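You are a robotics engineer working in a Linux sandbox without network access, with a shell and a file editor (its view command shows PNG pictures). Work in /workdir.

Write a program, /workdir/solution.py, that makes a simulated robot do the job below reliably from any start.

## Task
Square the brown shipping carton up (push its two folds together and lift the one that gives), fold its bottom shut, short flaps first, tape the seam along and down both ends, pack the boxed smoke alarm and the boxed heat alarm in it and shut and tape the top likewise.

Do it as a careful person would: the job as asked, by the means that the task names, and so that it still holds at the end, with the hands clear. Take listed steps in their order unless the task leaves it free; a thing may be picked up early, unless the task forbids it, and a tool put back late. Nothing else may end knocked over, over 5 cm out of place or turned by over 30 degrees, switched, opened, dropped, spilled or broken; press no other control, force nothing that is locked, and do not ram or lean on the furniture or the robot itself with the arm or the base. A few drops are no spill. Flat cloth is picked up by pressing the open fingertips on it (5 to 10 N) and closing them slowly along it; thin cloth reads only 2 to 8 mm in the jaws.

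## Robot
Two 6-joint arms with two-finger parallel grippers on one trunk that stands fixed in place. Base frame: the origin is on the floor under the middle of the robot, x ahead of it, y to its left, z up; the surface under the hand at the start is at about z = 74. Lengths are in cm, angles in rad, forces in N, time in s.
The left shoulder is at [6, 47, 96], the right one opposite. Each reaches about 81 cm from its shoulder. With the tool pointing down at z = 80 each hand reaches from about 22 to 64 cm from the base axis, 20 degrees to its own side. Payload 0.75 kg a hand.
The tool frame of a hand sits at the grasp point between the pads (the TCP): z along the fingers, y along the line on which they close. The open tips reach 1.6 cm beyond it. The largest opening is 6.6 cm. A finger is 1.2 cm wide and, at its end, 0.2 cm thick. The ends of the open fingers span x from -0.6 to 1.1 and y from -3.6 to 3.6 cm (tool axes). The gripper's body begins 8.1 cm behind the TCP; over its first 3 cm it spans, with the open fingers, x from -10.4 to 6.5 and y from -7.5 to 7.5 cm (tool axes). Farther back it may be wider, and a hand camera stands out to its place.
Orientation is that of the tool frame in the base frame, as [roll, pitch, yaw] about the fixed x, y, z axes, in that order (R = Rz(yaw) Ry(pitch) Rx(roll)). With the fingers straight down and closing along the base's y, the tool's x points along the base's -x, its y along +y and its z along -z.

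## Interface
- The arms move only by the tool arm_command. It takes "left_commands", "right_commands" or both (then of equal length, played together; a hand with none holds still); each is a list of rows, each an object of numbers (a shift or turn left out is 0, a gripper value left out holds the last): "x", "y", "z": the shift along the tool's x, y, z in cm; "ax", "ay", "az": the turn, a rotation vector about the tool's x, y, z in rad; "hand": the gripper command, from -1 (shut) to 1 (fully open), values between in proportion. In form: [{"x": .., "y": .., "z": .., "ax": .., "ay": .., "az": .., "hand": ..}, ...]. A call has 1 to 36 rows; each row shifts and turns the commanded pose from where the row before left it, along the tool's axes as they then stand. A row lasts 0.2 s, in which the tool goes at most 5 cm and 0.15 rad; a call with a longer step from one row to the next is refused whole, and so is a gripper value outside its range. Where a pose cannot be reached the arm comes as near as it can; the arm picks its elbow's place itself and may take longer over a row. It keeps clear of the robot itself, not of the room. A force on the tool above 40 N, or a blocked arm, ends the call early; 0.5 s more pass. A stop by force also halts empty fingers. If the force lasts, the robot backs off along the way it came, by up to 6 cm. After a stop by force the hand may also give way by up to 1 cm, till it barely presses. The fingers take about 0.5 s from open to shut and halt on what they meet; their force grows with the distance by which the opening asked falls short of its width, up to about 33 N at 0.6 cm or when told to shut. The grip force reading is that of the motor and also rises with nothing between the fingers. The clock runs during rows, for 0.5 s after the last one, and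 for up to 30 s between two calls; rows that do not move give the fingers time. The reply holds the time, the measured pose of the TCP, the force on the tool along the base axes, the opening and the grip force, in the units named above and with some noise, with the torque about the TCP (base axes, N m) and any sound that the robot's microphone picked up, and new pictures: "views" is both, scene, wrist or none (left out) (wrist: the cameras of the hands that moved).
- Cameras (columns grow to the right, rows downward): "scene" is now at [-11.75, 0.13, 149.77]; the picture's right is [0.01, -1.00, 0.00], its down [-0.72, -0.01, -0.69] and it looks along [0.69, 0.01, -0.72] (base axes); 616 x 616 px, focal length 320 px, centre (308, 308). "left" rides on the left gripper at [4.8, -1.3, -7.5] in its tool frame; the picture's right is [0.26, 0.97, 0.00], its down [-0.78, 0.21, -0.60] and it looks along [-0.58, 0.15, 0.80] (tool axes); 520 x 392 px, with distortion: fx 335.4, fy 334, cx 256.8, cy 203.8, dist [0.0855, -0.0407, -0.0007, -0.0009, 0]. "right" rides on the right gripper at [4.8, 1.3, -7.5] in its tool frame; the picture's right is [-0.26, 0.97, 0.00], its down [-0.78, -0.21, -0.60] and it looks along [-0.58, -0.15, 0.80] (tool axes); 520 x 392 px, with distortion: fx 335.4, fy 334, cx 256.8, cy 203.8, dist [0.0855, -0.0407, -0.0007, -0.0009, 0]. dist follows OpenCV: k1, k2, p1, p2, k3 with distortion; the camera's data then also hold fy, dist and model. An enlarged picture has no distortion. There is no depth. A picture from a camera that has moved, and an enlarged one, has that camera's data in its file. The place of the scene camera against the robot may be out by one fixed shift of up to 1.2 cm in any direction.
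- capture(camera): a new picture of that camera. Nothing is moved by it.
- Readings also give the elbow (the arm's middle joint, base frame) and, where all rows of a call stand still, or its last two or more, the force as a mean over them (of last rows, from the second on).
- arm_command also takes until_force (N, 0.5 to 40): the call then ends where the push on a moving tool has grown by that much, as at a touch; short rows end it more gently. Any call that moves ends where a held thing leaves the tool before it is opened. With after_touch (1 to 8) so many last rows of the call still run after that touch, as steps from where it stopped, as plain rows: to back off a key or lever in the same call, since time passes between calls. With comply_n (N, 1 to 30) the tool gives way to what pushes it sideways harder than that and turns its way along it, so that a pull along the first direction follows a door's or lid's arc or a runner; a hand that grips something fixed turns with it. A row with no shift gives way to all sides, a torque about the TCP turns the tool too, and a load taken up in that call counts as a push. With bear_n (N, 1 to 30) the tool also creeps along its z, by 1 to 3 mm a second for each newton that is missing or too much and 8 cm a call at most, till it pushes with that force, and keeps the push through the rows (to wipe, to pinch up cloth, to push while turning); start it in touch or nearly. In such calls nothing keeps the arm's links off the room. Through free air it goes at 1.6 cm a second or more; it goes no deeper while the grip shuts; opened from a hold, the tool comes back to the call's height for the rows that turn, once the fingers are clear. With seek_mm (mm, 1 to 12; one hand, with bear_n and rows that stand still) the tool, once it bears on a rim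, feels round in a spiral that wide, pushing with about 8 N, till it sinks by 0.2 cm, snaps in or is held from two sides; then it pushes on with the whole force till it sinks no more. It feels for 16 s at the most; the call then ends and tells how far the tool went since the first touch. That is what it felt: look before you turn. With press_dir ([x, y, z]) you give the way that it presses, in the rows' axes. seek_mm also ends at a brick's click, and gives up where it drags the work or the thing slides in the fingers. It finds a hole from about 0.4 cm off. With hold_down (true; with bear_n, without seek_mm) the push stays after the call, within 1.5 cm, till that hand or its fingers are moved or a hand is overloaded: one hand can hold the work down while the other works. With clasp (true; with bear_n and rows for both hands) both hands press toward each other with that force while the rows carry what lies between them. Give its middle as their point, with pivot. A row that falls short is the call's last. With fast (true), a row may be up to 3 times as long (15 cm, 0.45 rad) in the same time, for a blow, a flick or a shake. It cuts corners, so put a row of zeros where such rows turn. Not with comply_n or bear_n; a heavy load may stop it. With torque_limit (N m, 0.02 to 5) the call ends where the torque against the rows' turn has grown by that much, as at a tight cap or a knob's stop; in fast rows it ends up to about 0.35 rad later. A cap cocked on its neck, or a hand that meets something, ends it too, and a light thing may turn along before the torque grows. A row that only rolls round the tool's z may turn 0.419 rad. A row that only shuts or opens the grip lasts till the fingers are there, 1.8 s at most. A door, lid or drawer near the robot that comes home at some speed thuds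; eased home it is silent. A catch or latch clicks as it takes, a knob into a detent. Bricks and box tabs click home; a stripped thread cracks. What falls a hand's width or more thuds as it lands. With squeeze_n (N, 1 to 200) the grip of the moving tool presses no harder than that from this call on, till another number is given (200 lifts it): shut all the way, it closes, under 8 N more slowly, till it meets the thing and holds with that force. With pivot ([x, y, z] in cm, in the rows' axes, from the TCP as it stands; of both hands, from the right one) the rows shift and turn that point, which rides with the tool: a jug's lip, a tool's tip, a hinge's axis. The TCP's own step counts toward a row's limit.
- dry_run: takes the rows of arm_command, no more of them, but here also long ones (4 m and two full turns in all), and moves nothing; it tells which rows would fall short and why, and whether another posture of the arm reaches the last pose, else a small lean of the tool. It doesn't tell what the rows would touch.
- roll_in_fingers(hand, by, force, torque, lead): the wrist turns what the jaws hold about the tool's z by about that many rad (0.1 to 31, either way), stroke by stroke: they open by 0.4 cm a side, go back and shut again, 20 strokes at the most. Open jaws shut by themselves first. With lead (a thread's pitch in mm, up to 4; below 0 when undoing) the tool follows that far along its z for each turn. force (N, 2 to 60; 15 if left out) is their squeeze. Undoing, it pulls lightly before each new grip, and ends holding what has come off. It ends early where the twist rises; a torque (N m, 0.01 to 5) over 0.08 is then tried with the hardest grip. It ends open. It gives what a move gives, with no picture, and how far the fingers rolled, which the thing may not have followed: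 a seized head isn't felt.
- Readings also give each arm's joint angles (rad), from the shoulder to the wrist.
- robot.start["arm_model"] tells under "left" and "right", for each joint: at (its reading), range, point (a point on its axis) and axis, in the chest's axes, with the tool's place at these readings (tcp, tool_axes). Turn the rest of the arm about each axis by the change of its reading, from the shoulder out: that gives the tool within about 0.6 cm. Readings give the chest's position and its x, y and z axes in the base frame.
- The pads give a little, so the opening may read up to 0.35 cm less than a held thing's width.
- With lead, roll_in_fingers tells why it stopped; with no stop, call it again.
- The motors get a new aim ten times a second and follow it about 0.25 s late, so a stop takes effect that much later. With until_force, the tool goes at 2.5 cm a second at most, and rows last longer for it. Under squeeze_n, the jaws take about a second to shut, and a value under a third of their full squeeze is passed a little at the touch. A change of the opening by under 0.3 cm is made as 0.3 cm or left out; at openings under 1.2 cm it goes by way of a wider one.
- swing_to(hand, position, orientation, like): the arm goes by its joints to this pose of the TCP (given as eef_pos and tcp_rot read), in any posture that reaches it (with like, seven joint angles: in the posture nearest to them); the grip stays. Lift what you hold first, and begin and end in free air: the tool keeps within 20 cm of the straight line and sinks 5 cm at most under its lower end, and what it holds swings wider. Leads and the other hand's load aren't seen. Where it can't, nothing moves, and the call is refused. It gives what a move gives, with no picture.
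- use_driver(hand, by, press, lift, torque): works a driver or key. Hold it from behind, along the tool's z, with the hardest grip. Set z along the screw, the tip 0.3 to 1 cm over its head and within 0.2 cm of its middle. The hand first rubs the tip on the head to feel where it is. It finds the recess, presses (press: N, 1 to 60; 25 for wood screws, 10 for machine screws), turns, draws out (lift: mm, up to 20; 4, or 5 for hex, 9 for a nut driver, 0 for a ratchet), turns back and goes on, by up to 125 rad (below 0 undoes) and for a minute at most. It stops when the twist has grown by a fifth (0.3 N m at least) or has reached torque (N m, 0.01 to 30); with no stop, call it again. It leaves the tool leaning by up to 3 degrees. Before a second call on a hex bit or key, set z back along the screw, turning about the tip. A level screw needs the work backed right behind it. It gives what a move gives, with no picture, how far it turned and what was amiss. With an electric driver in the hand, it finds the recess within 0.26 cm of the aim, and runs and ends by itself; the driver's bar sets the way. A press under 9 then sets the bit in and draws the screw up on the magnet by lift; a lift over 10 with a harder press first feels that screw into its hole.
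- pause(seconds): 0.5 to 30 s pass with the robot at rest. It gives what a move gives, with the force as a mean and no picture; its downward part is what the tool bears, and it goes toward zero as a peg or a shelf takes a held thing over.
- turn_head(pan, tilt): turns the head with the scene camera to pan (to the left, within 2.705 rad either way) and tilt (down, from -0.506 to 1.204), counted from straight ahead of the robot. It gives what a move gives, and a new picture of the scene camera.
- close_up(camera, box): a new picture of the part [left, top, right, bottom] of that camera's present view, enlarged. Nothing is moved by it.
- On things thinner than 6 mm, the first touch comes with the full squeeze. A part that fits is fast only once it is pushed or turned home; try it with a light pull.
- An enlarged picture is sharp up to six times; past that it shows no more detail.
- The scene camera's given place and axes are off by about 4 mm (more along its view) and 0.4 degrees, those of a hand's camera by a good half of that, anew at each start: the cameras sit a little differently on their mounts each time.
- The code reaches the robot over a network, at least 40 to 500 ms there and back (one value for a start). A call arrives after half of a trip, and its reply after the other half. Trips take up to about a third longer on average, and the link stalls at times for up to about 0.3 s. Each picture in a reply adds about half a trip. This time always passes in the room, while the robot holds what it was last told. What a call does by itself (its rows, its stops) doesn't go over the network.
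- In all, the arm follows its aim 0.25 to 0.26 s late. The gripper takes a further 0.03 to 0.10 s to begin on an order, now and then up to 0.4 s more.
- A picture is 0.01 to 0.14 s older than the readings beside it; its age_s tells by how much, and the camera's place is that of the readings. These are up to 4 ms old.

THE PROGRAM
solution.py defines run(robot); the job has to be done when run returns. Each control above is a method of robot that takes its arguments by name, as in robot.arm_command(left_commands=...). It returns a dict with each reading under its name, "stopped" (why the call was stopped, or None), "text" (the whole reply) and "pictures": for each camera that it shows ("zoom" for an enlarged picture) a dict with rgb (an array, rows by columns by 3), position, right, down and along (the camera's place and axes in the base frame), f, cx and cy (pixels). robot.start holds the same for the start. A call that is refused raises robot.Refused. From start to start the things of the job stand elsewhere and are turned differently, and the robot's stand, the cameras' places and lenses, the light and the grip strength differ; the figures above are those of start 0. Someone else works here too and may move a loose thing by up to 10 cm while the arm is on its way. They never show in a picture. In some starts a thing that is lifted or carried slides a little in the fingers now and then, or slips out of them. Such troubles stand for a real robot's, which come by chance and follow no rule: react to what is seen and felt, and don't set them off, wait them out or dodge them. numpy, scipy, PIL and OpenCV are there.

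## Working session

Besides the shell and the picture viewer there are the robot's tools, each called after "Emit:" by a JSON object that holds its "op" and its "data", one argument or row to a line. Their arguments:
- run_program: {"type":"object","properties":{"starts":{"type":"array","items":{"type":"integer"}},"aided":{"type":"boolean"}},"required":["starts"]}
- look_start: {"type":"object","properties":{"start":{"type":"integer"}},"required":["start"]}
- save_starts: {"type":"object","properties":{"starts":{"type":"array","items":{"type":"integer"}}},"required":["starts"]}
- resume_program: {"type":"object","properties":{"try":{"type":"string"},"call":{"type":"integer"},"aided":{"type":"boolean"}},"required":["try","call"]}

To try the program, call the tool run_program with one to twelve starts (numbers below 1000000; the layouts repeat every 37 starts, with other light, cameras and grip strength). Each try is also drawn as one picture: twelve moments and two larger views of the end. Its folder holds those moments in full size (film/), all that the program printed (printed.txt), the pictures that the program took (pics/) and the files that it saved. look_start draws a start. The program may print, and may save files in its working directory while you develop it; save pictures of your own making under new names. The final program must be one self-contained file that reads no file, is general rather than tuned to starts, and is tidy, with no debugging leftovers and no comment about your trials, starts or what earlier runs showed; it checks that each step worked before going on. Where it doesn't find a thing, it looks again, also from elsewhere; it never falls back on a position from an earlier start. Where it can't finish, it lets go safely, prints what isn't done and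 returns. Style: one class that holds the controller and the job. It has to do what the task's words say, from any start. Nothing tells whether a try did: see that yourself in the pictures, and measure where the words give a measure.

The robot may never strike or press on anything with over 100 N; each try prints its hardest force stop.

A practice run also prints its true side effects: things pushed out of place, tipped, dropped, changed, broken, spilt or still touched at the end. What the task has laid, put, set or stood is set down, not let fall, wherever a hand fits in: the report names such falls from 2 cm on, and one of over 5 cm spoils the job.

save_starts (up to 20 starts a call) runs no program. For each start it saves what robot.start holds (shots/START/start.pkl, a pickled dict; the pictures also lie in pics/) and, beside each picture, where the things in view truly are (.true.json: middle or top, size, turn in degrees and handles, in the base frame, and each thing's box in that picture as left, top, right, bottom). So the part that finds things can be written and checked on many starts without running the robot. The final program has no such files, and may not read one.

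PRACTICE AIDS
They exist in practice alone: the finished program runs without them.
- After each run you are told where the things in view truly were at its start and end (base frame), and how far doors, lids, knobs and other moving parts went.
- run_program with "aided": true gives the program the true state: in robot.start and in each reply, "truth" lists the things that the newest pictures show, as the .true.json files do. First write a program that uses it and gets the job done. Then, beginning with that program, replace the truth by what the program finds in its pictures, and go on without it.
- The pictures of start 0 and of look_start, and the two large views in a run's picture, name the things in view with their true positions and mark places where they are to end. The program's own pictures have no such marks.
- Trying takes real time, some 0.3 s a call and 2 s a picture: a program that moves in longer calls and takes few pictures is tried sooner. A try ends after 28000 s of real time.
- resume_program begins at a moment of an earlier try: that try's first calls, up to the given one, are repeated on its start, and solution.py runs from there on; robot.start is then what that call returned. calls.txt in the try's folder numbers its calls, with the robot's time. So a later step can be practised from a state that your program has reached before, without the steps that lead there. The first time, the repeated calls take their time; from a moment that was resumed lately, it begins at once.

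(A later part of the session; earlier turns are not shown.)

View /workdir/m.png

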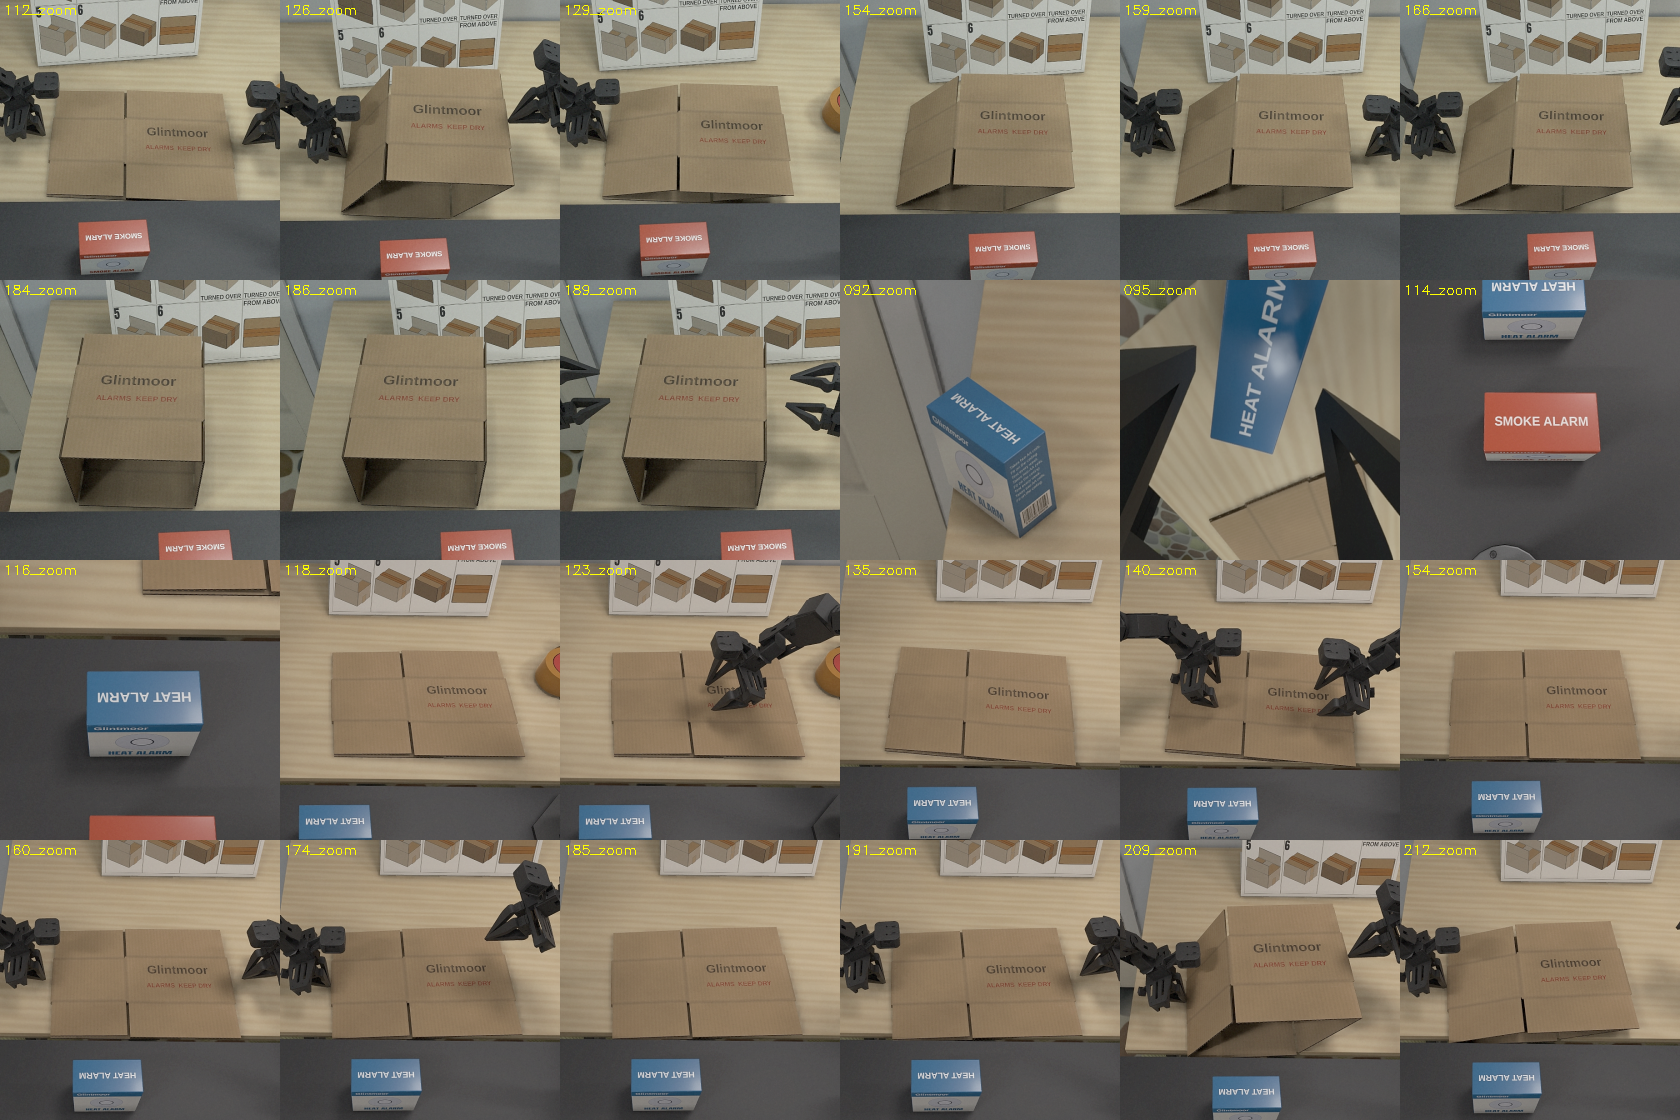

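Emit:
{"op": "run_program", "data": {
  "starts": [194,195,196,197,198,199,200,201,202,203,204,205]
}}

```text
start 194: the program ran to its end; ended at 938 s after 465 calls; force stops 0; side effects: none; picture: runs/175_start194/film.png
truly, at the start (base frame, cm): boxed smoke alarm middle [32.3, 16.8, 79.2], turned -132.0 degrees; brown shipping carton inside top [40.4, -8.9, 82.8], turned -98.0 degrees; boxed heat alarm middle [53.5, 13.1, 79.2], turned -31.0 degrees; brown shipping carton left bottom flap middle [36.4, -4.8, 74.9], turned to 0.0 degrees (shut 90.0, open 0.0); brown shipping carton front bottom flap middle [35.5, -8.2, 74.2], turned to 0.0 degrees (shut 90.0, open 0.0); brown shipping carton back bottom flap middle [33.2, -25.0, 75.2], turned to 0.0 degrees (shut 90.0, open 0.0); brown shipping carton left wall middle [46.6, -6.2, 74.9], turned to 2.0 degrees (shut 90.0, open 0.0); brown shipping carton back wall middle [43.7, -26.5, 75.2], turned to 178.0 degrees (shut 90.0, open 0.0); brown shipping carton left top flap middle [56.7, -7.6, 74.9], turned to 0.0 degrees (shut 90.0, open 0.0)
truly, at the end (base frame, cm): brown shipping carton middle [42.2, -7.6, 80.5], turned -42.0 degrees; brown shipping carton back top flap middle [33.8, -17.6, 86.9], turned to 89.1 degrees (shut 90.0, open 0.0); brown shipping carton right top flap middle [42.4, -19.5, 86.4], turned to 89.9 degrees (shut 90.0, open 0.0); brown shipping carton back wall middle [30.9, -20.8, 80.5], turned to 91.0 degrees (shut 90.0, open 0.0); brown shipping carton right wall middle [45.7, -22.3, 80.5], turned to 89.0 degrees (shut 90.0, open 0.0); brown shipping carton front top flap middle [39.4, -10.9, 86.8], turned to 90.1 degrees (shut 90.0, open 0.0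); brown shipping carton left top flap middle [30.7, -9.0, 86.4], turned to 89.9 degrees (shut 90.0, open 0.0); red tape gun middle [48.5, -48.5, 76.9], turned 3.0 degrees
truly, parts that move: brown shipping carton left bottom flap turns from 90 (shut) to 0 (open) degrees: 0 at the start, 0 to 102.3 on the way, 89.7 at the end; brown shipping carton front bottom flap turns from 90 (shut) to 0 (open) degrees: 0 at the start, -2.7 to 90.3 on the way, 90 at the end; brown shipping carton back bottom flap turns from 90 (shut) to 0 (open) degrees: 0 at the start, -4.9 to 90.3 on the way, 90 at the end; brown shipping carton left wall turns from 90 (shut) to 0 (open) degrees: 2 at the start, 2 to 133.4 on the way, 89 at the end; brown shipping carton back wall turns from 90 (shut) to 0 (open) degrees: 178 at the start, 46.6 to 178 on the way, 91 at the end; brown shipping carton left top flap turns from 90 (shut) to 0 (open) degrees: 0 at the start, 0 to 97.9 on the way, 89.9 at the end; brown shipping carton back top flap turns from 90 (shut) to 0 (open) degrees: 0 at the start, -4.7 to 90.3 on the way, 89.1 at the end; brown shipping carton right bottom flap turns from 90 (shut) to 0 (open) degrees: -0 at the start, -0 to 96.9 on the way, 89.7 at the end

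start 195: the program ran to its end; ended at 1113 s after 694 calls; force stops 0; side effects: sh smoke is still touched; sh heat is still touched; picture: runs/175_start195/film.png
truly, at the start (base frame, cm): boxed smoke alarm middle [45.8, 6.5, 79.2], turned -18.0 degrees; brown shipping carton inside top [35.1, -12.5, 82.8], turned -91.0 degrees; boxed heat alarm middle [57.1, 18.6, 79.2], turned 166.0 degrees; brown shipping carton front bottom flap middle [30.2, -12.4, 74.2], turned to 0.0 degrees (shut 90.0, open 0.0); brown shipping carton left bottom flap middle [30.6, -8.9, 74.9], turned to 0.0 degrees (shut 90.0, open 0.0); brown shipping carton back bottom flap middle [29.8, -29.4, 75.2], turned to 0.0 degrees (shut 90.0, open 0.0); brown shipping carton left wall middle [40.9, -9.1, 74.9], turned to 2.0 degrees (shut 90.0, open 0.0); brown shipping carton back wall middle [40.5, -29.6, 75.2], turned to 178.0 degrees (shut 90.0, open 0.0); brown shipping carton left top flap middle [51.1, -9.3, 74.9], turned to 0.0 degrees (shut 90.0, open 0.0); brown shipping carton front top flap middle [51.4, -12.8, 74.2], turned to 0.0 degrees (shut 90.0, open 0.0); brown shipping carton back top flap middle [51.1, -29.8, 75.2], turned to 0.0 degrees (shut 90.0, open 0.0)
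truly, at the end (base frame, cm): brown shipping carton middle [30.7, -19.8, 88.9], turned -43.0 degrees; boxed smoke alarm middle [-6.1, -3.8, 88.5], turned 91.0 degrees; boxed heat alarm middle [7.3, -3.8, 88.5], turned 92.0 degrees; brown shipping carton front bottom flap middle [33.0, -17.3, 97.9], turned to 52.3 degrees (shut 90.0, open 0.0); brown shipping carton right bottom flap middle [42.4, -18.7, 95.0], turned to 87.8 degrees (shut 90.0, open 0.0); brown shipping carton right wall middle [45.6, -21.7, 88.9], turned to 89.5 degrees (shut 90.0, open 0.0); brown shipping carton back bottom flap middle [40.2, -9.6, 97.8], turned to 52.5 degrees (shut 90.0, open 0.0); brown shipping carton left bottom flap middle [30.8, -8.1, 95.0], turned to 87.8 degrees (shut 90.0, open 0.0); brown shipping carton front top flap middle [30.8, -19.7, 78.3], turned to 1.3 degrees (shut 90.0, open 0.0); brown shipping carton right top flap middle [45.6, -21.7, 78.7], turned to 0.4 degrees (shut 90.0, open 0.0); brown shipping carton left wall middle [27.7, -5.2, 88.9], turned to 89.5 degrees (shut 90.0, open 0.0); brown shipping carton back wall middle [42.6, -7.1, 88.9], turned to 90.5 degrees (shut 90.0, open 0.0)
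truly, parts that move: brown shipping carton front bottom flap turns from 90 (shut) to 0 (open) degrees: 0 at the start, -3.2 to 90.3 on the way, 52.3 at the end; brown shipping carton left bottom flap turns from 90 (shut) to 0 (open) degrees: 0 at the start, 0 to 101.8 on the way, 87.8 at the end; brown shipping carton back bottom flap turns from 90 (shut) to 0 (open) degrees: 0 at the start, -4.9 to 90.3 on the way, 52.5 at the end; brown shipping carton left wall turns from 90 (shut) to 0 (open) degrees: 2 at the start, 2 to 135 on the way, 89.5 at the end; brown shipping carton back wall turns from 90 (shut) to 0 (open) degrees: 178 at the start, 45 to 178 on the way, 90.5 at the end; brown shipping carton left top flap turns from 90 (shut) to 0 (open) degrees: 0 at the start, 0 to 0 on the way, 0 at the end; brown shipping carton front top flap turns from 90 (shut) to 0 (open) degrees: 0 at the start, -0.2 to 3.7 on the way, 1.3 at the end; brown shipping carton back top flap turns from 90 (shut) to 0 (open) degrees: 0 at the start, -0.5 to 4.1 on the way, 0.8 at the end
Not done, because the tape gun lies so that it cannot be taken: taping the bottom, turning the carton over, packing the alarms, folding the top shut, taping the top.

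start 196: the program ran to its end; ended at 818 s after 466 calls; force stops 0; side effects: none; picture: runs/175_start196/film.png
truly, at the start (base frame, cm): boxed smoke alarm middle [34.7, 11.5, 79.2], turned 169.0 degrees; brown shipping carton inside top [30.7, -11.9, 82.8], turned -80.0 degrees; boxed heat alarm middle [53.6, 9.1, 79.2], turned 33.0 degrees; brown shipping carton left wall middle [35.7, -7.5, 74.9], turned to 2.0 degrees (shut 90.0, open 0.0); brown shipping carton left bottom flap middle [25.6, -9.2, 74.9], turned to 0.0 degrees (shut 90.0, open 0.0); brown shipping carton front bottom flap middle [25.9, -12.7, 74.2], turned to 0.0 degrees (shut 90.0, open 0.0); brown shipping carton back wall middle [39.2, -27.7, 75.2], turned to 178.0 degrees (shut 90.0, open 0.0); brown shipping carton back bottom flap middle [28.7, -29.5, 75.2], turned to 0.0 degrees (shut 90.0, open 0.0); brown shipping carton left top flap middle [45.8, -5.7, 74.9], turned to 0.0 degrees (shut 90.0, open 0.0); brown shipping carton front top flap middle [46.8, -9.1, 74.2], turned to 0.0 degrees (shut 90.0, open 0.0); brown shipping carton back top flap middle [49.7, -25.9, 75.2], turned to 0.0 degrees (shut 90.0, open 0.0)
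truly, at the end (base frame, cm): brown shipping carton middle [43.5, -7.8, 80.5], turned -41.0 degrees; brown shipping carton back top flap middle [35.0, -17.7, 86.8], turned to 90.1 degrees (shut 90.0, open 0.0); brown shipping carton right top flap middle [43.7, -19.6, 86.4], turned to 90.0 degrees (shut 90.0, open 0.0); brown shipping carton back wall middle [32.1, -20.9, 80.5], turned to 90.2 degrees (shut 90.0, open 0.0); brown shipping carton right wall middle [47.0, -22.4, 80.5], turned to 89.8 degrees (shut 90.0, open 0.0); brown shipping carton front top flap middle [40.7, -11.1, 86.8], turned to 90.3 degrees (shut 90.0, open 0.0); brown shipping carton left top flap middle [31.9, -9.2, 86.4], turned to 90.0 degrees (shut 90.0, open 0.0); red tape gun middle [48.3, -54.1, 76.9], turned 4.0 degrees
truly, parts that move: brown shipping carton left wall turns from 90 (shut) to 0 (open) degrees: 2 at the start, 2 to 134.3 on the way, 89.8 at the end; brown shipping carton left bottom flap turns from 90 (shut) to 0 (open) degrees: 0 at the start, 0 to 102.2 on the way, 89.7 at the end; brown shipping carton front bottom flap turns from 90 (shut) to 0 (open) degrees: 0 at the start, -5.4 to 90.3 on the way, 90 at the end; brown shipping carton back wall turns from 90 (shut) to 0 (open) degrees: 178 at the start, 45.7 to 178 on the way, 90.2 at the end; brown shipping carton back bottom flap turns from 90 (shut) to 0 (open) degrees: 0 at the start, -5.5 to 90.3 on the way, 90 at the end; brown shipping carton left top flap turns from 90 (shut) to 0 (open) degrees: 0 at the start, 0 to 97.9 on the way, 90 at the end; brown shipping carton front top flap turns from 90 (shut) to 0 (open) degrees: 0 at the start, -8.2 to 90.3 on the way, 90.3 at the end; brown shipping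 carton back top flap turns from 90 (shut) to 0 (open) degrees: 0 at the start, -8.5 to 90.3 on the way, 90.1 at the end

start 197: the program ran to its end; ended at 900 s after 472 calls; force stops 0; side effects: none; picture: runs/175_start197/film.png
truly, at the start (base frame, cm): brown shipping carton middle [38.1, -1.3, 74.2], turned -72.0 degrees; boxed smoke alarm middle [32.3, 28.4, 79.2], turned 97.0 degrees; brown shipping carton inside top [32.7, -3.1, 82.8], turned -72.0 degrees; boxed heat alarm middle [46.7, 20.5, 79.2], turned 4.0 degrees; brown shipping carton left bottom flap middle [27.3, -1.2, 74.9], turned to 0.0 degrees (shut 90.0, open 0.0); brown shipping carton front bottom flap middle [28.0, -4.6, 74.2], turned to 0.0 degrees (shut 90.0, open 0.0); brown shipping carton left wall middle [37.0, 2.0, 74.9], turned to 2.0 degrees (shut 90.0, open 0.0); brown shipping carton left top flap middle [46.7, 5.2, 74.9], turned to 0.0 degrees (shut 90.0, open 0.0); brown shipping carton back bottom flap middle [33.2, -20.8, 75.2], turned to 0.0 degrees (shut 90.0, open 0.0); brown shipping carton back wall middle [43.4, -17.5, 75.2], turned to 178.0 degrees (shut 90.0, open 0.0); brown shipping carton front top flap middle [48.2, 2.0, 74.2], turned to 0.0 degrees (shut 90.0, open 0.0); brown shipping carton back top flap middle [53.5, -14.2, 75.2], turned to 0.0 degrees (shut 90.0, open 0.0)
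truly, at the end (base frame, cm): brown shipping carton middle [43.7, -8.7, 80.5], turned -45.0 degrees; boxed smoke alarm middle [41.9, -18.8, 79.9], turned -46.0 degrees; boxed heat alarm middle [33.7, -10.5, 79.9], turned 135.0 degrees; brown shipping carton back top flap middle [34.6, -18.1, 86.8], turned to 90.1 degrees (shut 90.0, open 0.0); brown shipping carton right top flap middle [43.2, -20.5, 86.4], turned to 89.9 degrees (shut 90.0, open 0.0); brown shipping carton back wall middle [31.6, -21.2, 80.5], turned to 90.7 degrees (shut 90.0, open 0.0); brown shipping carton right wall middle [46.3, -23.5, 80.5], turned to 89.3 degrees (shut 90.0, open 0.0); brown shipping carton front top flap middle [40.6, -11.8, 86.8], turned to 90.2 degrees (shut 90.0, open 0.0); brown shipping carton left top flap middle [32.0, -9.4, 86.4], turned to 89.9 degrees (shut 90.0, open 0.0); red tape gun middle [48.3, -43.6, 76.9], turned 9.0 degrees
truly, parts that move: brown shipping carton left bottom flap turns from 90 (shut) to 0 (open) degrees: 0 at the start, 0 to 101.2 on the way, 89.7 at the end; brown shipping carton front bottom flap turns from 90 (shut) to 0 (open) degrees: 0 at the start, -2.2 to 90.3 on the way, 90 at the end; brown shipping carton left wall turns from 90 (shut) to 0 (open) degrees: 2 at the start, 2 to 135 on the way, 89.3 at the end; brown shipping carton left top flap turns from 90 (shut) to 0 (open) degrees: 0 at the start, 0 to 97.9 on the way, 89.9 at the end; brown shipping carton back bottom flap turns from 90 (shut) to 0 (open) degrees: 0 at the start, -5.4 to 90.3 on the way, 90 at the end; brown shipping carton back wall turns from 90 (shut) to 0 (open) degrees: 178 at the start, 45 to 178 on the way, 90.7 at the end; brown shipping carton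 front top flap turns from 90 (shut) to 0 (open) degrees: 0 at the start, -8.3 to 90.3 on the way, 90.2 at the end; brown shipping carton back top flap turns from 90 (shut) to 0 (open) degrees: 0 at the start, -5.2 to 90.3 on the way, 90.1 at the end

start 198: the program ran to its end; ended at 949 s after 474 calls; force stops 0; side effects: none; picture: runs/175_start198/film.png
truly, at the start (base frame, cm): brown shipping carton middle [40.8, -7.0, 74.2], turned -70.0 degrees; boxed smoke alarm middle [39.9, 18.9, 79.2], turned -73.0 degrees; brown shipping carton inside top [35.4, -8.9, 82.8], turned -70.0 degrees; boxed heat alarm middle [56.1, 23.4, 79.2], turned 140.0 degrees; brown shipping carton front bottom flap middle [30.8, -10.6, 74.2], turned to 0.0 degrees (shut 90.0, open 0.0); brown shipping carton left bottom flap middle [29.9, -7.1, 74.9], turned to 0.0 degrees (shut 90.0, open 0.0); brown shipping carton back bottom flap middle [36.5, -26.6, 75.2], turned to 0.0 degrees (shut 90.0, open 0.0); brown shipping carton left wall middle [39.6, -3.7, 74.9], turned to 2.0 degrees (shut 90.0, open 0.0); brown shipping carton back wall middle [46.5, -23.0, 75.2], turned to 178.0 degrees (shut 90.0, open 0.0); brown shipping carton left top flap middle [49.2, -0.3, 74.9], turned to 0.0 degrees (shut 90.0, open 0.0); brown shipping carton front top flap middle [50.8, -3.4, 74.2], turned to 0.0 degrees (shut 90.0, open 0.0); brown shipping carton back top flap middle [56.5, -19.4, 75.2], turned to 0.0 degrees (shut 90.0, open 0.0); red tape gun middle [42.4, -43.8, 76.9], turned 5.0 degrees
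truly, at the end (base frame, cm): brown shipping carton middle [43.8, -7.8, 80.5], turned -44.0 degrees; boxed smoke alarm middle [41.8, -17.6, 79.9], turned 139.0 degrees; boxed heat alarm middle [33.5, -10.3, 79.9], turned 138.0 degrees; brown shipping carton back top flap middle [34.8, -17.3, 86.8], turned to 90.1 degrees (shut 90.0, open 0.0); brown shipping carton right top flap middle [43.5, -19.6, 86.4], turned to 90.0 degrees (shut 90.0, open 0.0); brown shipping carton back wall middle [31.8, -20.4, 80.5], turned to 90.4 degrees (shut 90.0, open 0.0); red tape gun middle [43.4, -42.9, 76.9], turned 12.0 degrees; brown shipping carton right wall middle [46.6, -22.6, 80.5], turned to 89.6 degrees (shut 90.0, open 0.0); brown shipping carton front top flap middle [40.8, -10.9, 86.8], turned to 90.3 degrees (shut 90.0, open 0.0); brown shipping carton left top flap middle [32.1, -8.7, 86.4], turned to 90.0 degrees (shut 90.0, open 0.0)
truly, parts that move: brown shipping carton front bottom flap turns from 90 (shut) to 0 (open) degrees: 0 at the start, -3.5 to 90.3 on the way, 90 at the end; brown shipping carton left bottom flap turns from 90 (shut) to 0 (open) degrees: 0 at the start, 0 to 99.2 on the way, 89.7 at the end; brown shipping carton back bottom flap turns from 90 (shut) to 0 (open) degrees: 0 at the start, -2.4 to 90.3 on the way, 90 at the end; brown shipping carton left wall turns from 90 (shut) to 0 (open) degrees: 2 at the start, 2 to 133.5 on the way, 89.6 at the end; brown shipping carton back wall turns from 90 (shut) to 0 (open) degrees: 178 at the start, 46.5 to 178 on the way, 90.4 at the end; brown shipping carton left top flap turns from 90 (shut) to 0 (open) degrees: 0 at the start, 0 to 97.9 on the way, 90 at the end; brown shipping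 carton front top flap turns from 90 (shut) to 0 (open) degrees: 0 at the start, -6.4 to 90.3 on the way, 90.3 at the end; brown shipping carton back top flap turns from 90 (shut) to 0 (open) degrees: 0 at the start, -5.8 to 90.3 on the way, 90.1 at the end

start 199: the program ran to its end; ended at 925 s after 466 calls; force stops 0; side effects: none; picture: runs/175_start199/film.png
truly, at the start (base frame, cm): boxed smoke alarm middle [47.3, -0.1, 79.2], turned 152.0 degrees; brown shipping carton inside top [41.7, -20.9, 82.8], turned -114.0 degrees; boxed heat alarm middle [54.2, 11.0, 79.2], turned 1.0 degrees; brown shipping carton front bottom flap middle [37.2, -18.9, 74.2], turned to 0.0 degrees (shut 90.0, open 0.0); brown shipping carton left bottom flap middle [39.0, -15.9, 74.9], turned to 0.0 degrees (shut 90.0, open 0.0); brown shipping carton back bottom flap middle [30.3, -34.4, 75.2], turned to 0.0 degrees (shut 90.0, open 0.0); brown shipping carton left wall middle [48.4, -20.1, 74.9], turned to 2.0 degrees (shut 90.0, open 0.0); brown shipping carton back wall middle [39.9, -38.8, 75.2], turned to 178.0 degrees (shut 90.0, open 0.0)
truly, at the end (base frame, cm): brown shipping carton middle [43.1, -7.5, 80.5], turned -40.0 degrees; brown shipping carton back top flap middle [34.7, -17.4, 86.8], turned to 90.1 degrees (shut 90.0, open 0.0); brown shipping carton right top flap middle [43.5, -19.2, 86.4], turned to 90.0 degrees (shut 90.0, open 0.0); brown shipping carton back wall middle [31.9, -20.7, 80.5], turned to 90.1 degrees (shut 90.0, open 0.0); brown shipping carton front top flap middle [40.3, -10.8, 86.8], turned to 90.3 degrees (shut 90.0, open 0.0); brown shipping carton right wall middle [46.8, -22.0, 80.5],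 turned to 89.9 degrees (shut 90.0, open 0.0); brown shipping carton left top flap middle [31.5, -9.0, 86.4], turned to 90.0 degrees (shut 90.0, open 0.0)
truly, parts that move: brown shipping carton front bottom flap turns from 90 (shut) to 0 (open) degrees: 0 at the start, -3.7 to 90.3 on the way, 90 at the end; brown shipping carton left bottom flap turns from 90 (shut) to 0 (open) degrees: 0 at the start, 0 to 102.7 on the way, 89.7 at the end; brown shipping carton back bottom flap turns from 90 (shut) to 0 (open) degrees: 0 at the start, -4.2 to 90.3 on the way, 90 at the end; brown shipping carton left wall turns from 90 (shut) to 0 (open) degrees: 2 at the start, 2 to 134 on the way, 89.9 at the end; brown shipping carton back wall turns from 90 (shut) to 0 (open) degrees: 178 at the start, 46 to 178 on the way, 90.1 at the end; brown shipping carton back top flap turns from 90 (shut) to 0 (open) degrees: 0 at the start, -8.1 to 90.3 on the way, 90.1 at the end; brown shipping carton front top flap turns from 90 (shut) to 0 (open) degrees: 0 at the start, -8.9 to 90.3 on the way, 90.3 at the end; brown shipping carton left top flap turns from 90 (shut) to 0 (open) degrees: 0 at the start, 0 to 97.9 on the way, 90 at the end

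start 200: the program ran to its end; ended at 984 s after 486 calls; force stops 0; side effects: none; picture: runs/175_start200/film.png
truly, at the start (base frame, cm): brown shipping carton middle [42.2, -13.6, 74.2], turned -95.0 degrees; boxed smoke alarm middle [35.0, 18.5, 79.2], turned -89.0 degrees; brown shipping carton inside top [36.5, -13.0, 82.8], turned -95.0 degrees; boxed heat alarm middle [52.0, 17.8, 79.2], turned -13.0 degrees; brown shipping carton left bottom flap middle [32.3, -9.1, 74.9], turned to 0.0 degrees (shut 90.0, open 0.0); brown shipping carton front bottom flap middle [31.6, -12.5, 74.2], turned to 0.0 degrees (shut 90.0, open 0.0); brown shipping carton left wall middle [42.5, -10.1, 74.9], turned to 2.0 degrees (shut 90.0, open 0.0); brown shipping carton back bottom flap middle [30.0, -29.5, 75.2], turned to 0.0 degrees (shut 90.0, open 0.0); brown shipping carton back wall middle [40.6, -30.5, 75.2], turned to 178.0 degrees (shut 90.0, open 0.0); brown shipping carton left top flap middle [52.7, -11.0, 74.9], turned to 0.0 degrees (shut 90.0, open 0.0); brown shipping carton front top flap middle [52.8, -14.6, 74.2], turned to 0.0 degrees (shut 90.0, open 0.0); brown shipping carton back top flap middle [51.2, -31.5, 75.2], turned to 0.0 degrees (shut 90.0, open 0.0); carton leaflet middle [72.9, -21.8, 87.3], turned -92.0 degrees
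truly, at the end (base frame, cm): brown shipping carton middle [43.3, -8.0, 80.5], turned -42.0 degrees; boxed smoke alarm middle [41.8, -18.0, 79.9], turned 135.0 degrees; brown shipping carton inside top [37.5, -14.5, 74.8], turned -42.0 degrees; boxed heat alarm middle [33.9, -10.7, 79.9], turned 136.0 degrees; brown shipping carton back top flap middle [34.6, -17.7, 86.8], turned to 90.2 degrees (shut 90.0, open 0.0); brown shipping carton right top flap middle [43.3, -19.8, 86.4], turned to 90.0 degrees (shut 90.0, open 0.0); brown shipping carton back wall middle [31.7, -20.9, 80.5], turned to 90.2 degrees (shut 90.0, open 0.0); brown shipping carton right wall middle [46.5, -22.7, 80.5], turned to 89.8 degrees (shut 90.0, open 0.0); brown shipping carton front top flap middle [40.4, -11.2, 86.8], turned to 90.3 degrees (shut 90.0, open 0.0); brown shipping carton left top flap middle [31.7, -9.2, 86.4], turned to 90.0 degrees (shut 90.0, open 0.0); red tape gun middle [43.2, -54.0, 76.9], turned 3.0 degrees
truly, parts that move: brown shipping carton left bottom flap turns from 90 (shut) to 0 (open) degrees: 0 at the start, 0 to 105.1 on the way, 89.7 at the end; brown shipping carton front bottom flap turns from 90 (shut) to 0 (open) degrees: 0 at the start, -4 to 90.3 on the way, 90 at the end; brown shipping carton left wall turns from 90 (shut) to 0 (open) degrees: 2 at the start, 2 to 135 on the way, 89.8 at the end; brown shipping carton back bottom flap turns from 90 (shut) to 0 (open) degrees: 0 at the start, -4.8 to 90.3 on the way, 90 at the end; brown shipping carton back wall turns from 90 (shut) to 0 (open) degrees: 178 at the start, 45 to 178 on the way, 90.2 at the end; brown shipping carton left top flap turns from 90 (shut) to 0 (open) degrees: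 0 at the start, 0 to 98 on the way, 90 at the end; brown shipping carton front top flap turns from 90 (shut) to 0 (open) degrees: 0 at the start, -8.5 to 90.3 on the way, 90.3 at the end; brown shipping carton back top flap turns from 90 (shut) to 0 (open) degrees: 0 at the start, -6.4 to 90.3 on the way, 90.2 at the end

start 201: the program ran to its end; ended at 907 s after 483 calls; force stops 0; side effects: none; picture: runs/175_start201/film.png
truly, at the start (base frame, cm): brown shipping carton middle [31.1, -21.2, 74.2], turned -83.0 degrees; boxed smoke alarm middle [31.4, 2.4, 79.2], turned -2.0 degrees; brown shipping carton inside top [25.5, -22.0, 82.8], turned -83.0 degrees; boxed heat alarm middle [49.2, 7.4, 79.2], turned -175.0 degrees; brown shipping carton back wall middle [33.3, -38.1, 75.2], turned to 178.0 degrees (shut 90.0, open 0.0); brown shipping carton back bottom flap middle [22.8, -39.4, 75.2], turned to 0.0 degrees (shut 90.0, open 0.0); brown shipping carton left wall middle [30.7, -17.7, 74.9], turned to 2.0 degrees (shut 90.0, open 0.0); brown shipping carton back top flap middle [43.9, -36.7, 75.2], turned to 0.0 degrees (shut 90.0, open 0.0); brown shipping carton left top flap middle [40.8, -16.4, 74.9], turned to 0.0 degrees (shut 90.0, open 0.0); brown shipping carton left bottom flap middle [20.5, -19.1, 74.9], turned to 0.0 degrees (shut 90.0, open 0.0); brown shipping carton front top flap middle [41.7, -19.8, 74.2], turned to 0.0 degrees (shut 90.0, open 0.0)
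truly, at the end (base frame, cm): brown shipping carton middle [43.7, -7.9, 80.5], turned -43.0 degrees; boxed smoke alarm middle [41.9, -18.0, 79.9], turned -47.0 degrees; brown shipping carton inside top [37.7, -14.2, 74.8], turned -43.0 degrees; boxed heat alarm middle [33.9, -10.4, 79.9], turned -46.0 degrees; brown shipping carton back top flap middle [34.7, -17.4, 86.8], turned to 90.2 degrees (shut 90.0, open 0.0); brown shipping carton right top flap middle [43.4, -19.6, 86.4], turned to 90.0 degrees (shut 90.0, open 0.0); brown shipping carton back wall middle [31.8, -20.5, 80.5], turned to 90.3 degrees (shut 90.0, open 0.0); brown shipping carton right wall middle [46.5, -22.6, 80.5], turned to 89.7 degrees (shut 90.0, open 0.0); brown shipping carton front top flap middle [40.7, -11.0, 86.8], turned to 90.3 degrees (shut 90.0, open 0.0); brown shipping carton left top flap middle [32.0, -8.8, 86.4], turned to 90.0 degrees (shut 90.0, open 0.0); red tape gun middle [38.0, -64.1, 76.9], turned 2.0 degrees
truly, parts that move: brown shipping carton back wall turns from 90 (shut) to 0 (open) degrees: 178 at the start, 45 to 178 on the way, 90.3 at the end; brown shipping carton back bottom flap turns from 90 (shut) to 0 (open) degrees: 0 at the start, -5.1 to 90.3 on the way, 90 at the end; brown shipping carton left wall turns from 90 (shut) to 0 (open) degrees: 2 at the start, 2 to 135 on the way, 89.7 at the end; brown shipping carton back top flap turns from 90 (shut) to 0 (open) degrees: 0 at the start, -6.7 to 90.3 on the way, 90.2 at the end; brown shipping carton left top flap turns from 90 (shut) to 0 (open) degrees: 0 at the start, 0 to 98 on the way, 90 at the end; brown shipping carton left bottom flap turns from 90 (shut) to 0 (open) degrees: 0 at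 the start, 0 to 101.5 on the way, 89.8 at the end; brown shipping carton front top flap turns from 90 (shut) to 0 (open) degrees: 0 at the start, -10.7 to 90.3 on the way, 90.3 at the end; brown shipping carton front bottom flap turns from 90 (shut) to 0 (open) degrees: 0 at the start, -2.5 to 90.3 on the way, 90 at the end

start 202: the program ran to its end; ended at 907 s after 461 calls; force stops 0; side effects: none; picture: runs/175_start202/film.png
truly, at the start (base frame, cm): brown shipping carton middle [38.0, -15.0, 74.2], turned -77.0 degrees; boxed smoke alarm middle [39.9, 11.8, 79.2], turned 75.0 degrees; brown shipping carton inside top [32.5, -16.3, 82.8], turned -77.0 degrees; boxed heat alarm middle [52.1, 14.0, 79.2], turned -132.0 degrees; brown shipping carton left wall middle [37.2, -11.6, 74.9], turned to 2.0 degrees (shut 90.0, open 0.0); brown shipping carton left top flap middle [47.2, -9.3, 74.9], turned to 0.0 degrees (shut 90.0, open 0.0); brown shipping carton left bottom flap middle [27.3, -13.9, 74.9], turned to 0.0 degrees (shut 90.0, open 0.0); brown shipping carton front top flap middle [48.4, -12.6, 74.2], turned to 0.0 degrees (shut 90.0, open 0.0); brown shipping carton front bottom flap middle [27.7, -17.4, 74.2], turned to 0.0 degrees (shut 90.0, open 0.0); brown shipping carton back bottom flap middle [31.5, -34.0, 75.2], turned to 0.0 degrees (shut 90.0, open 0.0); brown shipping carton back wall middle [41.9, -31.6, 75.2], turned to 178.0 degrees (shut 90.0, open 0.0); brown shipping carton back top flap middle [52.2, -29.2, 75.2], turned to 0.0 degrees (shut 90.0, open 0.0)
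truly, at the end (base frame, cm): brown shipping carton middle [42.7, -7.9, 80.5], turned -41.0 degrees; boxed smoke alarm middle [41.1, -17.9, 79.9], turned -40.0 degrees; brown shipping carton inside top [37.0, -14.4, 74.8], turned -41.0 degrees; boxed heat alarm middle [32.5, -10.2, 79.9], turned -39.0 degrees; brown shipping carton back top flap middle [34.1, -17.7, 86.8], turned to 90.1 degrees (shut 90.0, open 0.0); brown shipping carton right top flap middle [42.9, -19.6, 86.4], turned to 89.9 degrees (shut 90.0, open 0.0); brown shipping carton back wall middle [31.3, -21.0, 80.5], turned to 90.3 degrees (shut 90.0, open 0.0); brown shipping carton front top flap middle [39.8, -11.1, 86.8], turned to 90.2 degrees (shut 90.0, open 0.0); brown shipping carton right wall middle [46.1, -22.5, 80.5], turned to 89.7 degrees (shut 90.0, open 0.0); brown shipping carton left top flap middle [31.1, -9.2, 86.4], turned to 89.9 degrees (shut 90.0, open 0.0); red tape gun middle [43.6, -53.4, 76.9], turned 5.0 degrees
truly, parts that move: brown shipping carton left wall turns from 90 (shut) to 0 (open) degrees: 2 at the start, 2 to 134.8 on the way, 89.7 at the end; brown shipping carton left top flap turns from 90 (shut) to 0 (open) degrees: 0 at the start, 0 to 97.9 on the way, 89.9 at the end; brown shipping carton left bottom flap turns from 90 (shut) to 0 (open) degrees: 0 at the start, 0 to 99.9 on the way, 89.7 at the end; brown shipping carton front top flap turns from 90 (shut) to 0 (open) degrees: 0 at the start, -7.7 to 90.2 on the way, 90.2 at the end; brown shipping carton front bottom flap turns from 90 (shut) to 0 (open) degrees: 0 at the start, -3.8 to 90.3 on the way, 90 at the end; brown shipping carton back bottom flap turns from 90 (shut) to 0 (open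) degrees: 0 at the start, -3.9 to 90.3 on the way, 90 at the end; brown shipping carton back wall turns from 90 (shut) to 0 (open) degrees: 178 at the start, 45.2 to 178 on the way, 90.3 at the end; brown shipping carton back top flap turns from 90 (shut) to 0 (open) degrees: 0 at the start, -8.5 to 90.3 on the way, 90.1 at the end

start 203: the program ran to its end; ended at 829 s after 475 calls; force stops 0; side effects: none; picture: runs/175_start203/film.png
truly, at the start (base frame, cm): brown shipping carton middle [44.0, -5.5, 74.2], turned -90.0 degrees; boxed smoke alarm middle [48.3, 14.7, 79.2], turned -145.0 degrees; brown shipping carton inside top [38.3, -5.5, 82.8], turned -90.0 degrees; boxed heat alarm middle [48.6, 25.2, 79.2], turned 161.0 degrees; brown shipping carton left bottom flap middle [33.8, -2.0, 74.9], turned to 0.0 degrees (shut 90.0, open 0.0); brown shipping carton front bottom flap middle [33.4, -5.5, 74.2], turned to 0.0 degrees (shut 90.0, open 0.0); brown shipping carton left wall middle [44.0, -2.0, 74.9], turned to 2.0 degrees (shut 90.0, open 0.0); brown shipping carton back bottom flap middle [33.4, -22.5, 75.2], turned to 0.0 degrees (shut 90.0, open 0.0); brown shipping carton back wall middle [44.0, -22.5, 75.2], turned to 178.0 degrees (shut 90.0, open 0.0); brown shipping carton left top flap middle [54.2, -2.0, 74.9], turned to 0.0 degrees (shut 90.0, open 0.0); brown shipping carton front top flap middle [54.6, -5.5, 74.2], turned to 0.0 degrees (shut 90.0, open 0.0); brown shipping carton back top flap middle [54.6, -22.5, 75.2], turned to 0.0 degrees (shut 90.0, open 0.0)
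truly, at the end (base frame, cm): brown shipping carton middle [43.7, -7.6, 80.5], turned -43.0 degrees; boxed smoke alarm middle [41.9, -17.6, 79.9], turned -40.0 degrees; boxed heat alarm middle [33.2, -9.7, 79.9], turned 140.0 degrees; brown shipping carton back top flap middle [35.0, -17.4, 86.9], turned to 89.0 degrees (shut 90.0, open 0.0); brown shipping carton right top flap middle [43.6, -19.4, 86.4], turned to 89.9 degrees (shut 90.0, open 0.0); brown shipping carton back wall middle [32.1, -20.5, 80.5], turned to 90.9 degrees (shut 90.0, open 0.0); brown shipping carton right wall middle [46.8, -22.3, 80.5], turned to 89.1 degrees (shut 90.0, open 0.0); brown shipping carton front top flap middle [40.7, -10.8, 86.8], turned to 90.1 degrees (shut 90.0, open 0.0); brown shipping carton left top flap middle [32.1, -8.7, 86.4], turned to 89.9 degrees (shut 90.0, open 0.0); red tape gun middle [48.1, -48.4, 76.9], turned 7.0 degrees
truly, parts that move: brown shipping carton left bottom flap turns from 90 (shut) to 0 (open) degrees: 0 at the start, 0 to 98.6 on the way, 89.7 at the end; brown shipping carton front bottom flap turns from 90 (shut) to 0 (open) degrees: 0 at the start, -3.4 to 90.2 on the way, 90 at the end; brown shipping carton left wall turns from 90 (shut) to 0 (open) degrees: 2 at the start, 2 to 134.4 on the way, 89.1 at the end; brown shipping carton back bottom flap turns from 90 (shut) to 0 (open) degrees: 0 at the start, -2.4 to 90.3 on the way, 90 at the end; brown shipping carton back wall turns from 90 (shut) to 0 (open) degrees: 178 at the start, 45.6 to 178 on the way, 90.9 at the end; brown shipping carton left top flap turns from 90 (shut) to 0 (open) degrees: 0 at the start, 0 to 97.9 on the way, 89.9 at the end; brown shipping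 carton front top flap turns from 90 (shut) to 0 (open) degrees: 0 at the start, -7.1 to 90.3 on the way, 90.1 at the end; brown shipping carton back top flap turns from 90 (shut) to 0 (open) degrees: 0 at the start, -5.5 to 90.3 on the way, 89 at the end

start 204: the program ran to its end; ended at 890 s after 487 calls; force stops 0; side effects: none; picture: runs/175_start204/film.png
truly, at the start (base frame, cm): boxed smoke alarm middle [38.0, 12.6, 79.2], turned 178.0 degrees; brown shipping carton inside top [33.9, -9.4, 82.8], turned -92.0 degrees; boxed heat alarm middle [60.6, 11.9, 79.2], turned 23.0 degrees; brown shipping carton front bottom flap middle [29.0, -9.2, 74.2], turned to 0.0 degrees (shut 90.0, open 0.0); brown shipping carton left bottom flap middle [29.5, -5.7, 74.9], turned to 0.0 degrees (shut 90.0, open 0.0); brown shipping carton back bottom flap middle [28.3, -26.2, 75.2], turned to 0.0 degrees (shut 90.0, open 0.0); brown shipping carton left wall middle [39.8, -6.1, 74.9], turned to 2.0 degrees (shut 90.0, open 0.0); brown shipping carton back wall middle [38.9, -26.6, 75.2], turned to 178.0 degrees (shut 90.0, open 0.0); brown shipping carton front top flap middle [50.2, -10.0, 74.2], turned to 0.0 degrees (shut 90.0, open 0.0); brown shipping carton left top flap middle [50.0, -6.5, 74.9], turned to 0.0 degrees (shut 90.0, open 0.0); brown shipping carton back top flap middle [49.6, -27.0, 75.2], turned to 0.0 degrees (shut 90.0, open 0.0); carton leaflet middle [69.6, -18.1, 87.3], turned -82.0 degrees
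truly, at the end (base frame, cm): brown shipping carton middle [43.5, -7.9, 80.5], turned -42.0 degrees; brown shipping carton back top flap middle [35.1, -17.9, 86.8], turned to 90.2 degrees (shut 90.0, open 0.0); brown shipping carton right top flap middle [43.7, -19.8, 86.4], turned to 90.0 degrees (shut 90.0, open 0.0); brown shipping carton back wall middle [32.2, -21.1, 80.5], turned to 91.3 degrees (shut 90.0, open 0.0); brown shipping carton right wall middle [47.0, -22.6, 80.5], turned to 88.7 degrees (shut 90.0, open 0.0); brown shipping carton front top flap middle [40.6, -11.1, 86.8], turned to 90.3 degrees (shut 90.0, open 0.0); brown shipping carton left top flap middle [32.0, -9.2, 86.4], turned to 90.0 degrees (shut 90.0, open 0.0); red tape gun middle [43.0, -53.7, 76.9], turned 4.0 degrees
truly, parts that move: brown shipping carton front bottom flap turns from 90 (shut) to 0 (open) degrees: 0 at the start, -3.3 to 90.3 on the way, 90 at the end; brown shipping carton left bottom flap turns from 90 (shut) to 0 (open) degrees: 0 at the start, 0 to 99.1 on the way, 89.7 at the end; brown shipping carton back bottom flap turns from 90 (shut) to 0 (open) degrees: 0 at the start, -4.7 to 90.3 on the way, 90 at the end; brown shipping carton left wall turns from 90 (shut) to 0 (open) degrees: 2 at the start, 2 to 135 on the way, 88.7 at the end; brown shipping carton back wall turns from 90 (shut) to 0 (open) degrees: 178 at the start, 45 to 178 on the way, 91.3 at the end; brown shipping carton front top flap turns from 90 (shut) to 0 (open) degrees: 0 at the start, -9.3 to 90.3 on the way, 90.3 at the end; brown shipping carton left top flap turns from 90 (shut) to 0 (open) degrees: 0 at the start, 0 to 97.9 on the way, 90 at the end; brown shipping carton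 back top flap turns from 90 (shut) to 0 (open) degrees: 0 at the start, -8.5 to 90.3 on the way, 90.2 at the end

start 205: the program ran to its end; ended at 935 s after 480 calls; force stops 0; side effects: none; picture: runs/175_start205/film.png
truly, at the start (base frame, cm): boxed smoke alarm middle [39.4, 6.1, 79.2], turned 48.0 degrees; brown shipping carton inside top [40.2, -20.3, 82.8], turned -98.0 degrees; boxed heat alarm middle [57.9, 4.8, 79.2], turned 152.0 degrees; brown shipping carton back bottom flap middle [33.0, -36.5, 75.2], turned to 0.0 degrees (shut 90.0, open 0.0); brown shipping carton front bottom flap middle [35.3, -19.6, 74.2], turned to 0.0 degrees (shut 90.0, open 0.0); brown shipping carton left bottom flap middle [36.2, -16.2, 74.9], turned to 0.0 degrees (shut 90.0, open 0.0); brown shipping carton back wall middle [43.5, -37.9, 75.2], turned to 178.0 degrees (shut 90.0, open 0.0); brown shipping carton left wall middle [46.3, -17.6, 74.9], turned to 2.0 degrees (shut 90.0, open 0.0); brown shipping carton back top flap middle [54.0, -39.4, 75.2], turned to 0.0 degrees (shut 90.0, open 0.0); brown shipping carton front top flap middle [56.4, -22.6, 74.2], turned to 0.0 degrees (shut 90.0, open 0.0); brown shipping carton left top flap middle [56.5, -19.0, 74.9], turned to 0.0 degrees (shut 90.0, open 0.0)
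truly, at the end (base frame, cm): brown shipping carton middle [42.4, -7.7, 80.5], turned -42.0 degrees; brown shipping carton back top flap middle [33.8, -17.4, 86.8], turned to 90.1 degrees (shut 90.0, open 0.0); brown shipping carton right top flap middle [42.5, -19.4, 86.4], turned to 90.0 degrees (shut 90.0, open 0.0); brown shipping carton back wall middle [30.9, -20.7, 80.5], turned to 90.2 degrees (shut 90.0, open 0.0); brown shipping carton right wall middle [45.7, -22.3, 80.5], turned to 89.8 degrees (shut 90.0, open 0.0); brown shipping carton front top flap middle [39.6, -10.9, 86.8], turned to 90.3 degrees (shut 90.0, open 0.0); brown shipping carton left top flap middle [30.8, -8.9, 86.4], turned to 90.0 degrees (shut 90.0, open 0.0)
truly, parts that move: brown shipping carton back bottom flap turns from 90 (shut) to 0 (open) degrees: 0 at the start, -2.4 to 90.3 on the way, 90 at the end; brown shipping carton front bottom flap turns from 90 (shut) to 0 (open) degrees: 0 at the start, -4.8 to 90.3 on the way, 90 at the end; brown shipping carton left bottom flap turns from 90 (shut) to 0 (open) degrees: 0 at the start, 0 to 99.6 on the way, 89.7 at the end; brown shipping carton back wall turns from 90 (shut) to 0 (open) degrees: 178 at the start, 45 to 178 on the way, 90.2 at the end; brown shipping carton left wall turns from 90 (shut) to 0 (open) degrees: 2 at the start, 2 to 135 on the way, 89.8 at the end; brown shipping carton back top flap turns from 90 (shut) to 0 (open) degrees: 0 at the start, -7.7 to 90.3 on the way, 90.1 at the end; brown shipping carton front top flap turns from 90 (shut) to 0 (open) degrees: 0 at the start, -6.1 to 90.3 on the way, 90.3 at the end; brown shipping carton left top flap turns from 90 (shut) to 0 (open) degrees: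 0 at the start, 0 to 97.9 on the way, 90 at the end
```

```bash
cd /workdir; ls runs/175_start195/pics/*.png | xargs -n1 basename | sed 's/.png//' | tr '\n' ' '; grep -n "def .*gun" solution.py
```

```text
000_left 000_right 000_scene 005_scene 008_zoom 010_zoom 012_zoom 015_zoom 017_zoom 019_zoom 022_zoom 024_zoom 027_zoom 029_zoom 032_scene 033_zoom 034_scene 035_zoom 036_scene 037_zoom 043_zoom 058_scene 059_zoom 060_scene 061_zoom 062_scene 063_zoom 064_scene 065_zoom 073_zoom 091_scene 092_zoom 093_scene 094_zoom 095_scene 096_zoom 097_scene 098_zoom 103_zoom 119_scene 120_zoom 121_scene 122_zoom 125_zoom 142_scene 143_zoom 144_scene 145_zoom 146_scene 147_zoom 153_zoom 163_scene 164_zoom 170_zoom 184_scene 185_zoom 188_zoom 207_zoom 210_scene 211_zoom 214_zoom 217_zoom 225_zoom 229_zoom 258_zoom 259_zoom 263_zoom 269_zoom 276_zoom 278_zoom 279_scene 280_zoom 284_zoom 291_zoom 308_zoom 314_zoom 316_zoom 317_scene 318_zoom 319_scene 320_zoom 321_scene 322_zoom 323_scene 324_zoom 325_scene 326_zoom 332_zoom 372_zoom 377_zoom 379_zoom 380_scene 381_zoom 382_scene 383_zoom 384_scene 385_zoom 386_scene 387_zoom 391_scene 392_zoom 393_scene 394_zoom 395_scene 396_zoom 397_scene 398_zoom 402_scene 403_zoom 404_scene 405_zoom 406_scene 407_zoom 408_scene 409_zoom 413_scene 414_zoom 415_scene 416_zoom 417_scene 418_zoom 419_scene 420_zoom 428_zoom 431_zoom 438_zoom 444_zoom 446_zoom 447_scene 448_zoom 449_scene 450_zoom 451_scene 452_zoom 453_scene 454_zoom 458_scene 459_zoom 460_scene 461_zoom 462_scene 463_zoom 464_scene 465_zoom 469_scene 470_zoom 471_scene 472_zoom 473_scene 474_zoom 475_scene 476_zoom 480_scene 481_zoom 482_scene 483_zoom 484_scene 485_zoom 486_scene 487_zoom 495_zoom 501_zoom 503_zoom 504_scene 505_zoom 506_scene 507_zoom 508_scene 509_zoom 510_scene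 511_zoom 515_scene 516_zoom 517_scene 518_zoom 519_scene 520_zoom 521_scene 522_zoom 526_scene 527_zoom 528_scene 529_zoom 530_scene 531_zoom 532_scene 533_zoom 537_scene 538_zoom 539_scene 540_zoom 541_scene 542_zoom 543_scene 544_zoom 552_zoom 555_zoom 561_zoom 565_zoom 567_zoom 568_scene 569_zoom 570_scene 571_zoom 572_scene 573_zoom 574_scene 575_zoom 579_scene 580_zoom 581_scene 582_zoom 583_scene 584_zoom 585_scene 586_zoom 590_scene 591_zoom 592_scene 593_zoom 594_scene 595_zoom 596_scene 597_zoom 601_scene 602_zoom 603_scene 604_zoom 605_scene 606_zoom 607_scene 608_zoom 616_zoom 620_zoom 622_zoom 623_scene 624_zoom 625_scene 626_zoom 627_scene 628_zoom 629_scene 630_zoom 634_scene 635_zoom 636_scene 637_zoom 638_scene 639_zoom 640_scene 641_zoom 645_scene 646_zoom 647_scene 648_zoom 649_scene 650_zoom 651_scene 652_zoom 656_scene 657_zoom 658_scene 659_zoom 660_scene 661_zoom 662_scene 663_zoom 671_zoom 674_zoom 680_zoom 686_zoom 688_zoom 689_scene 690_zoom 691_scene 692_zoom 693_scene 694_zoom 695_scene 696_zoom 700_scene 701_zoom 702_scene 703_zoom 704_scene 705_zoom 706_scene 707_zoom 711_scene 712_zoom 713_scene 714_zoom 715_scene 716_zoom 717_scene 718_zoom 722_scene 723_zoom 724_scene 725_zoom 726_scene 727_zoom 728_scene 729_zoom 322:def gun_shape(eye):
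331:def flipped_gun_shape(eye):
338:def standing_gun_shape(rot, height):
932:    def find_gun(self):
1461:    def gun_aim(place, height=0.0, jaw=0.0, weight=GUN_WEIGHT):
1466:    def within_reach(self, gun):
1484:    def relay_gun(self, gun, side):
1526:    def topple_gun(self, gun):
1539:    def ready_gun(self):
1552:    def take_gun(self, gun):
1567:    def return_gun(self):
1596:    def measure_gun(self):
1737:    def tidy_gun(self):
```

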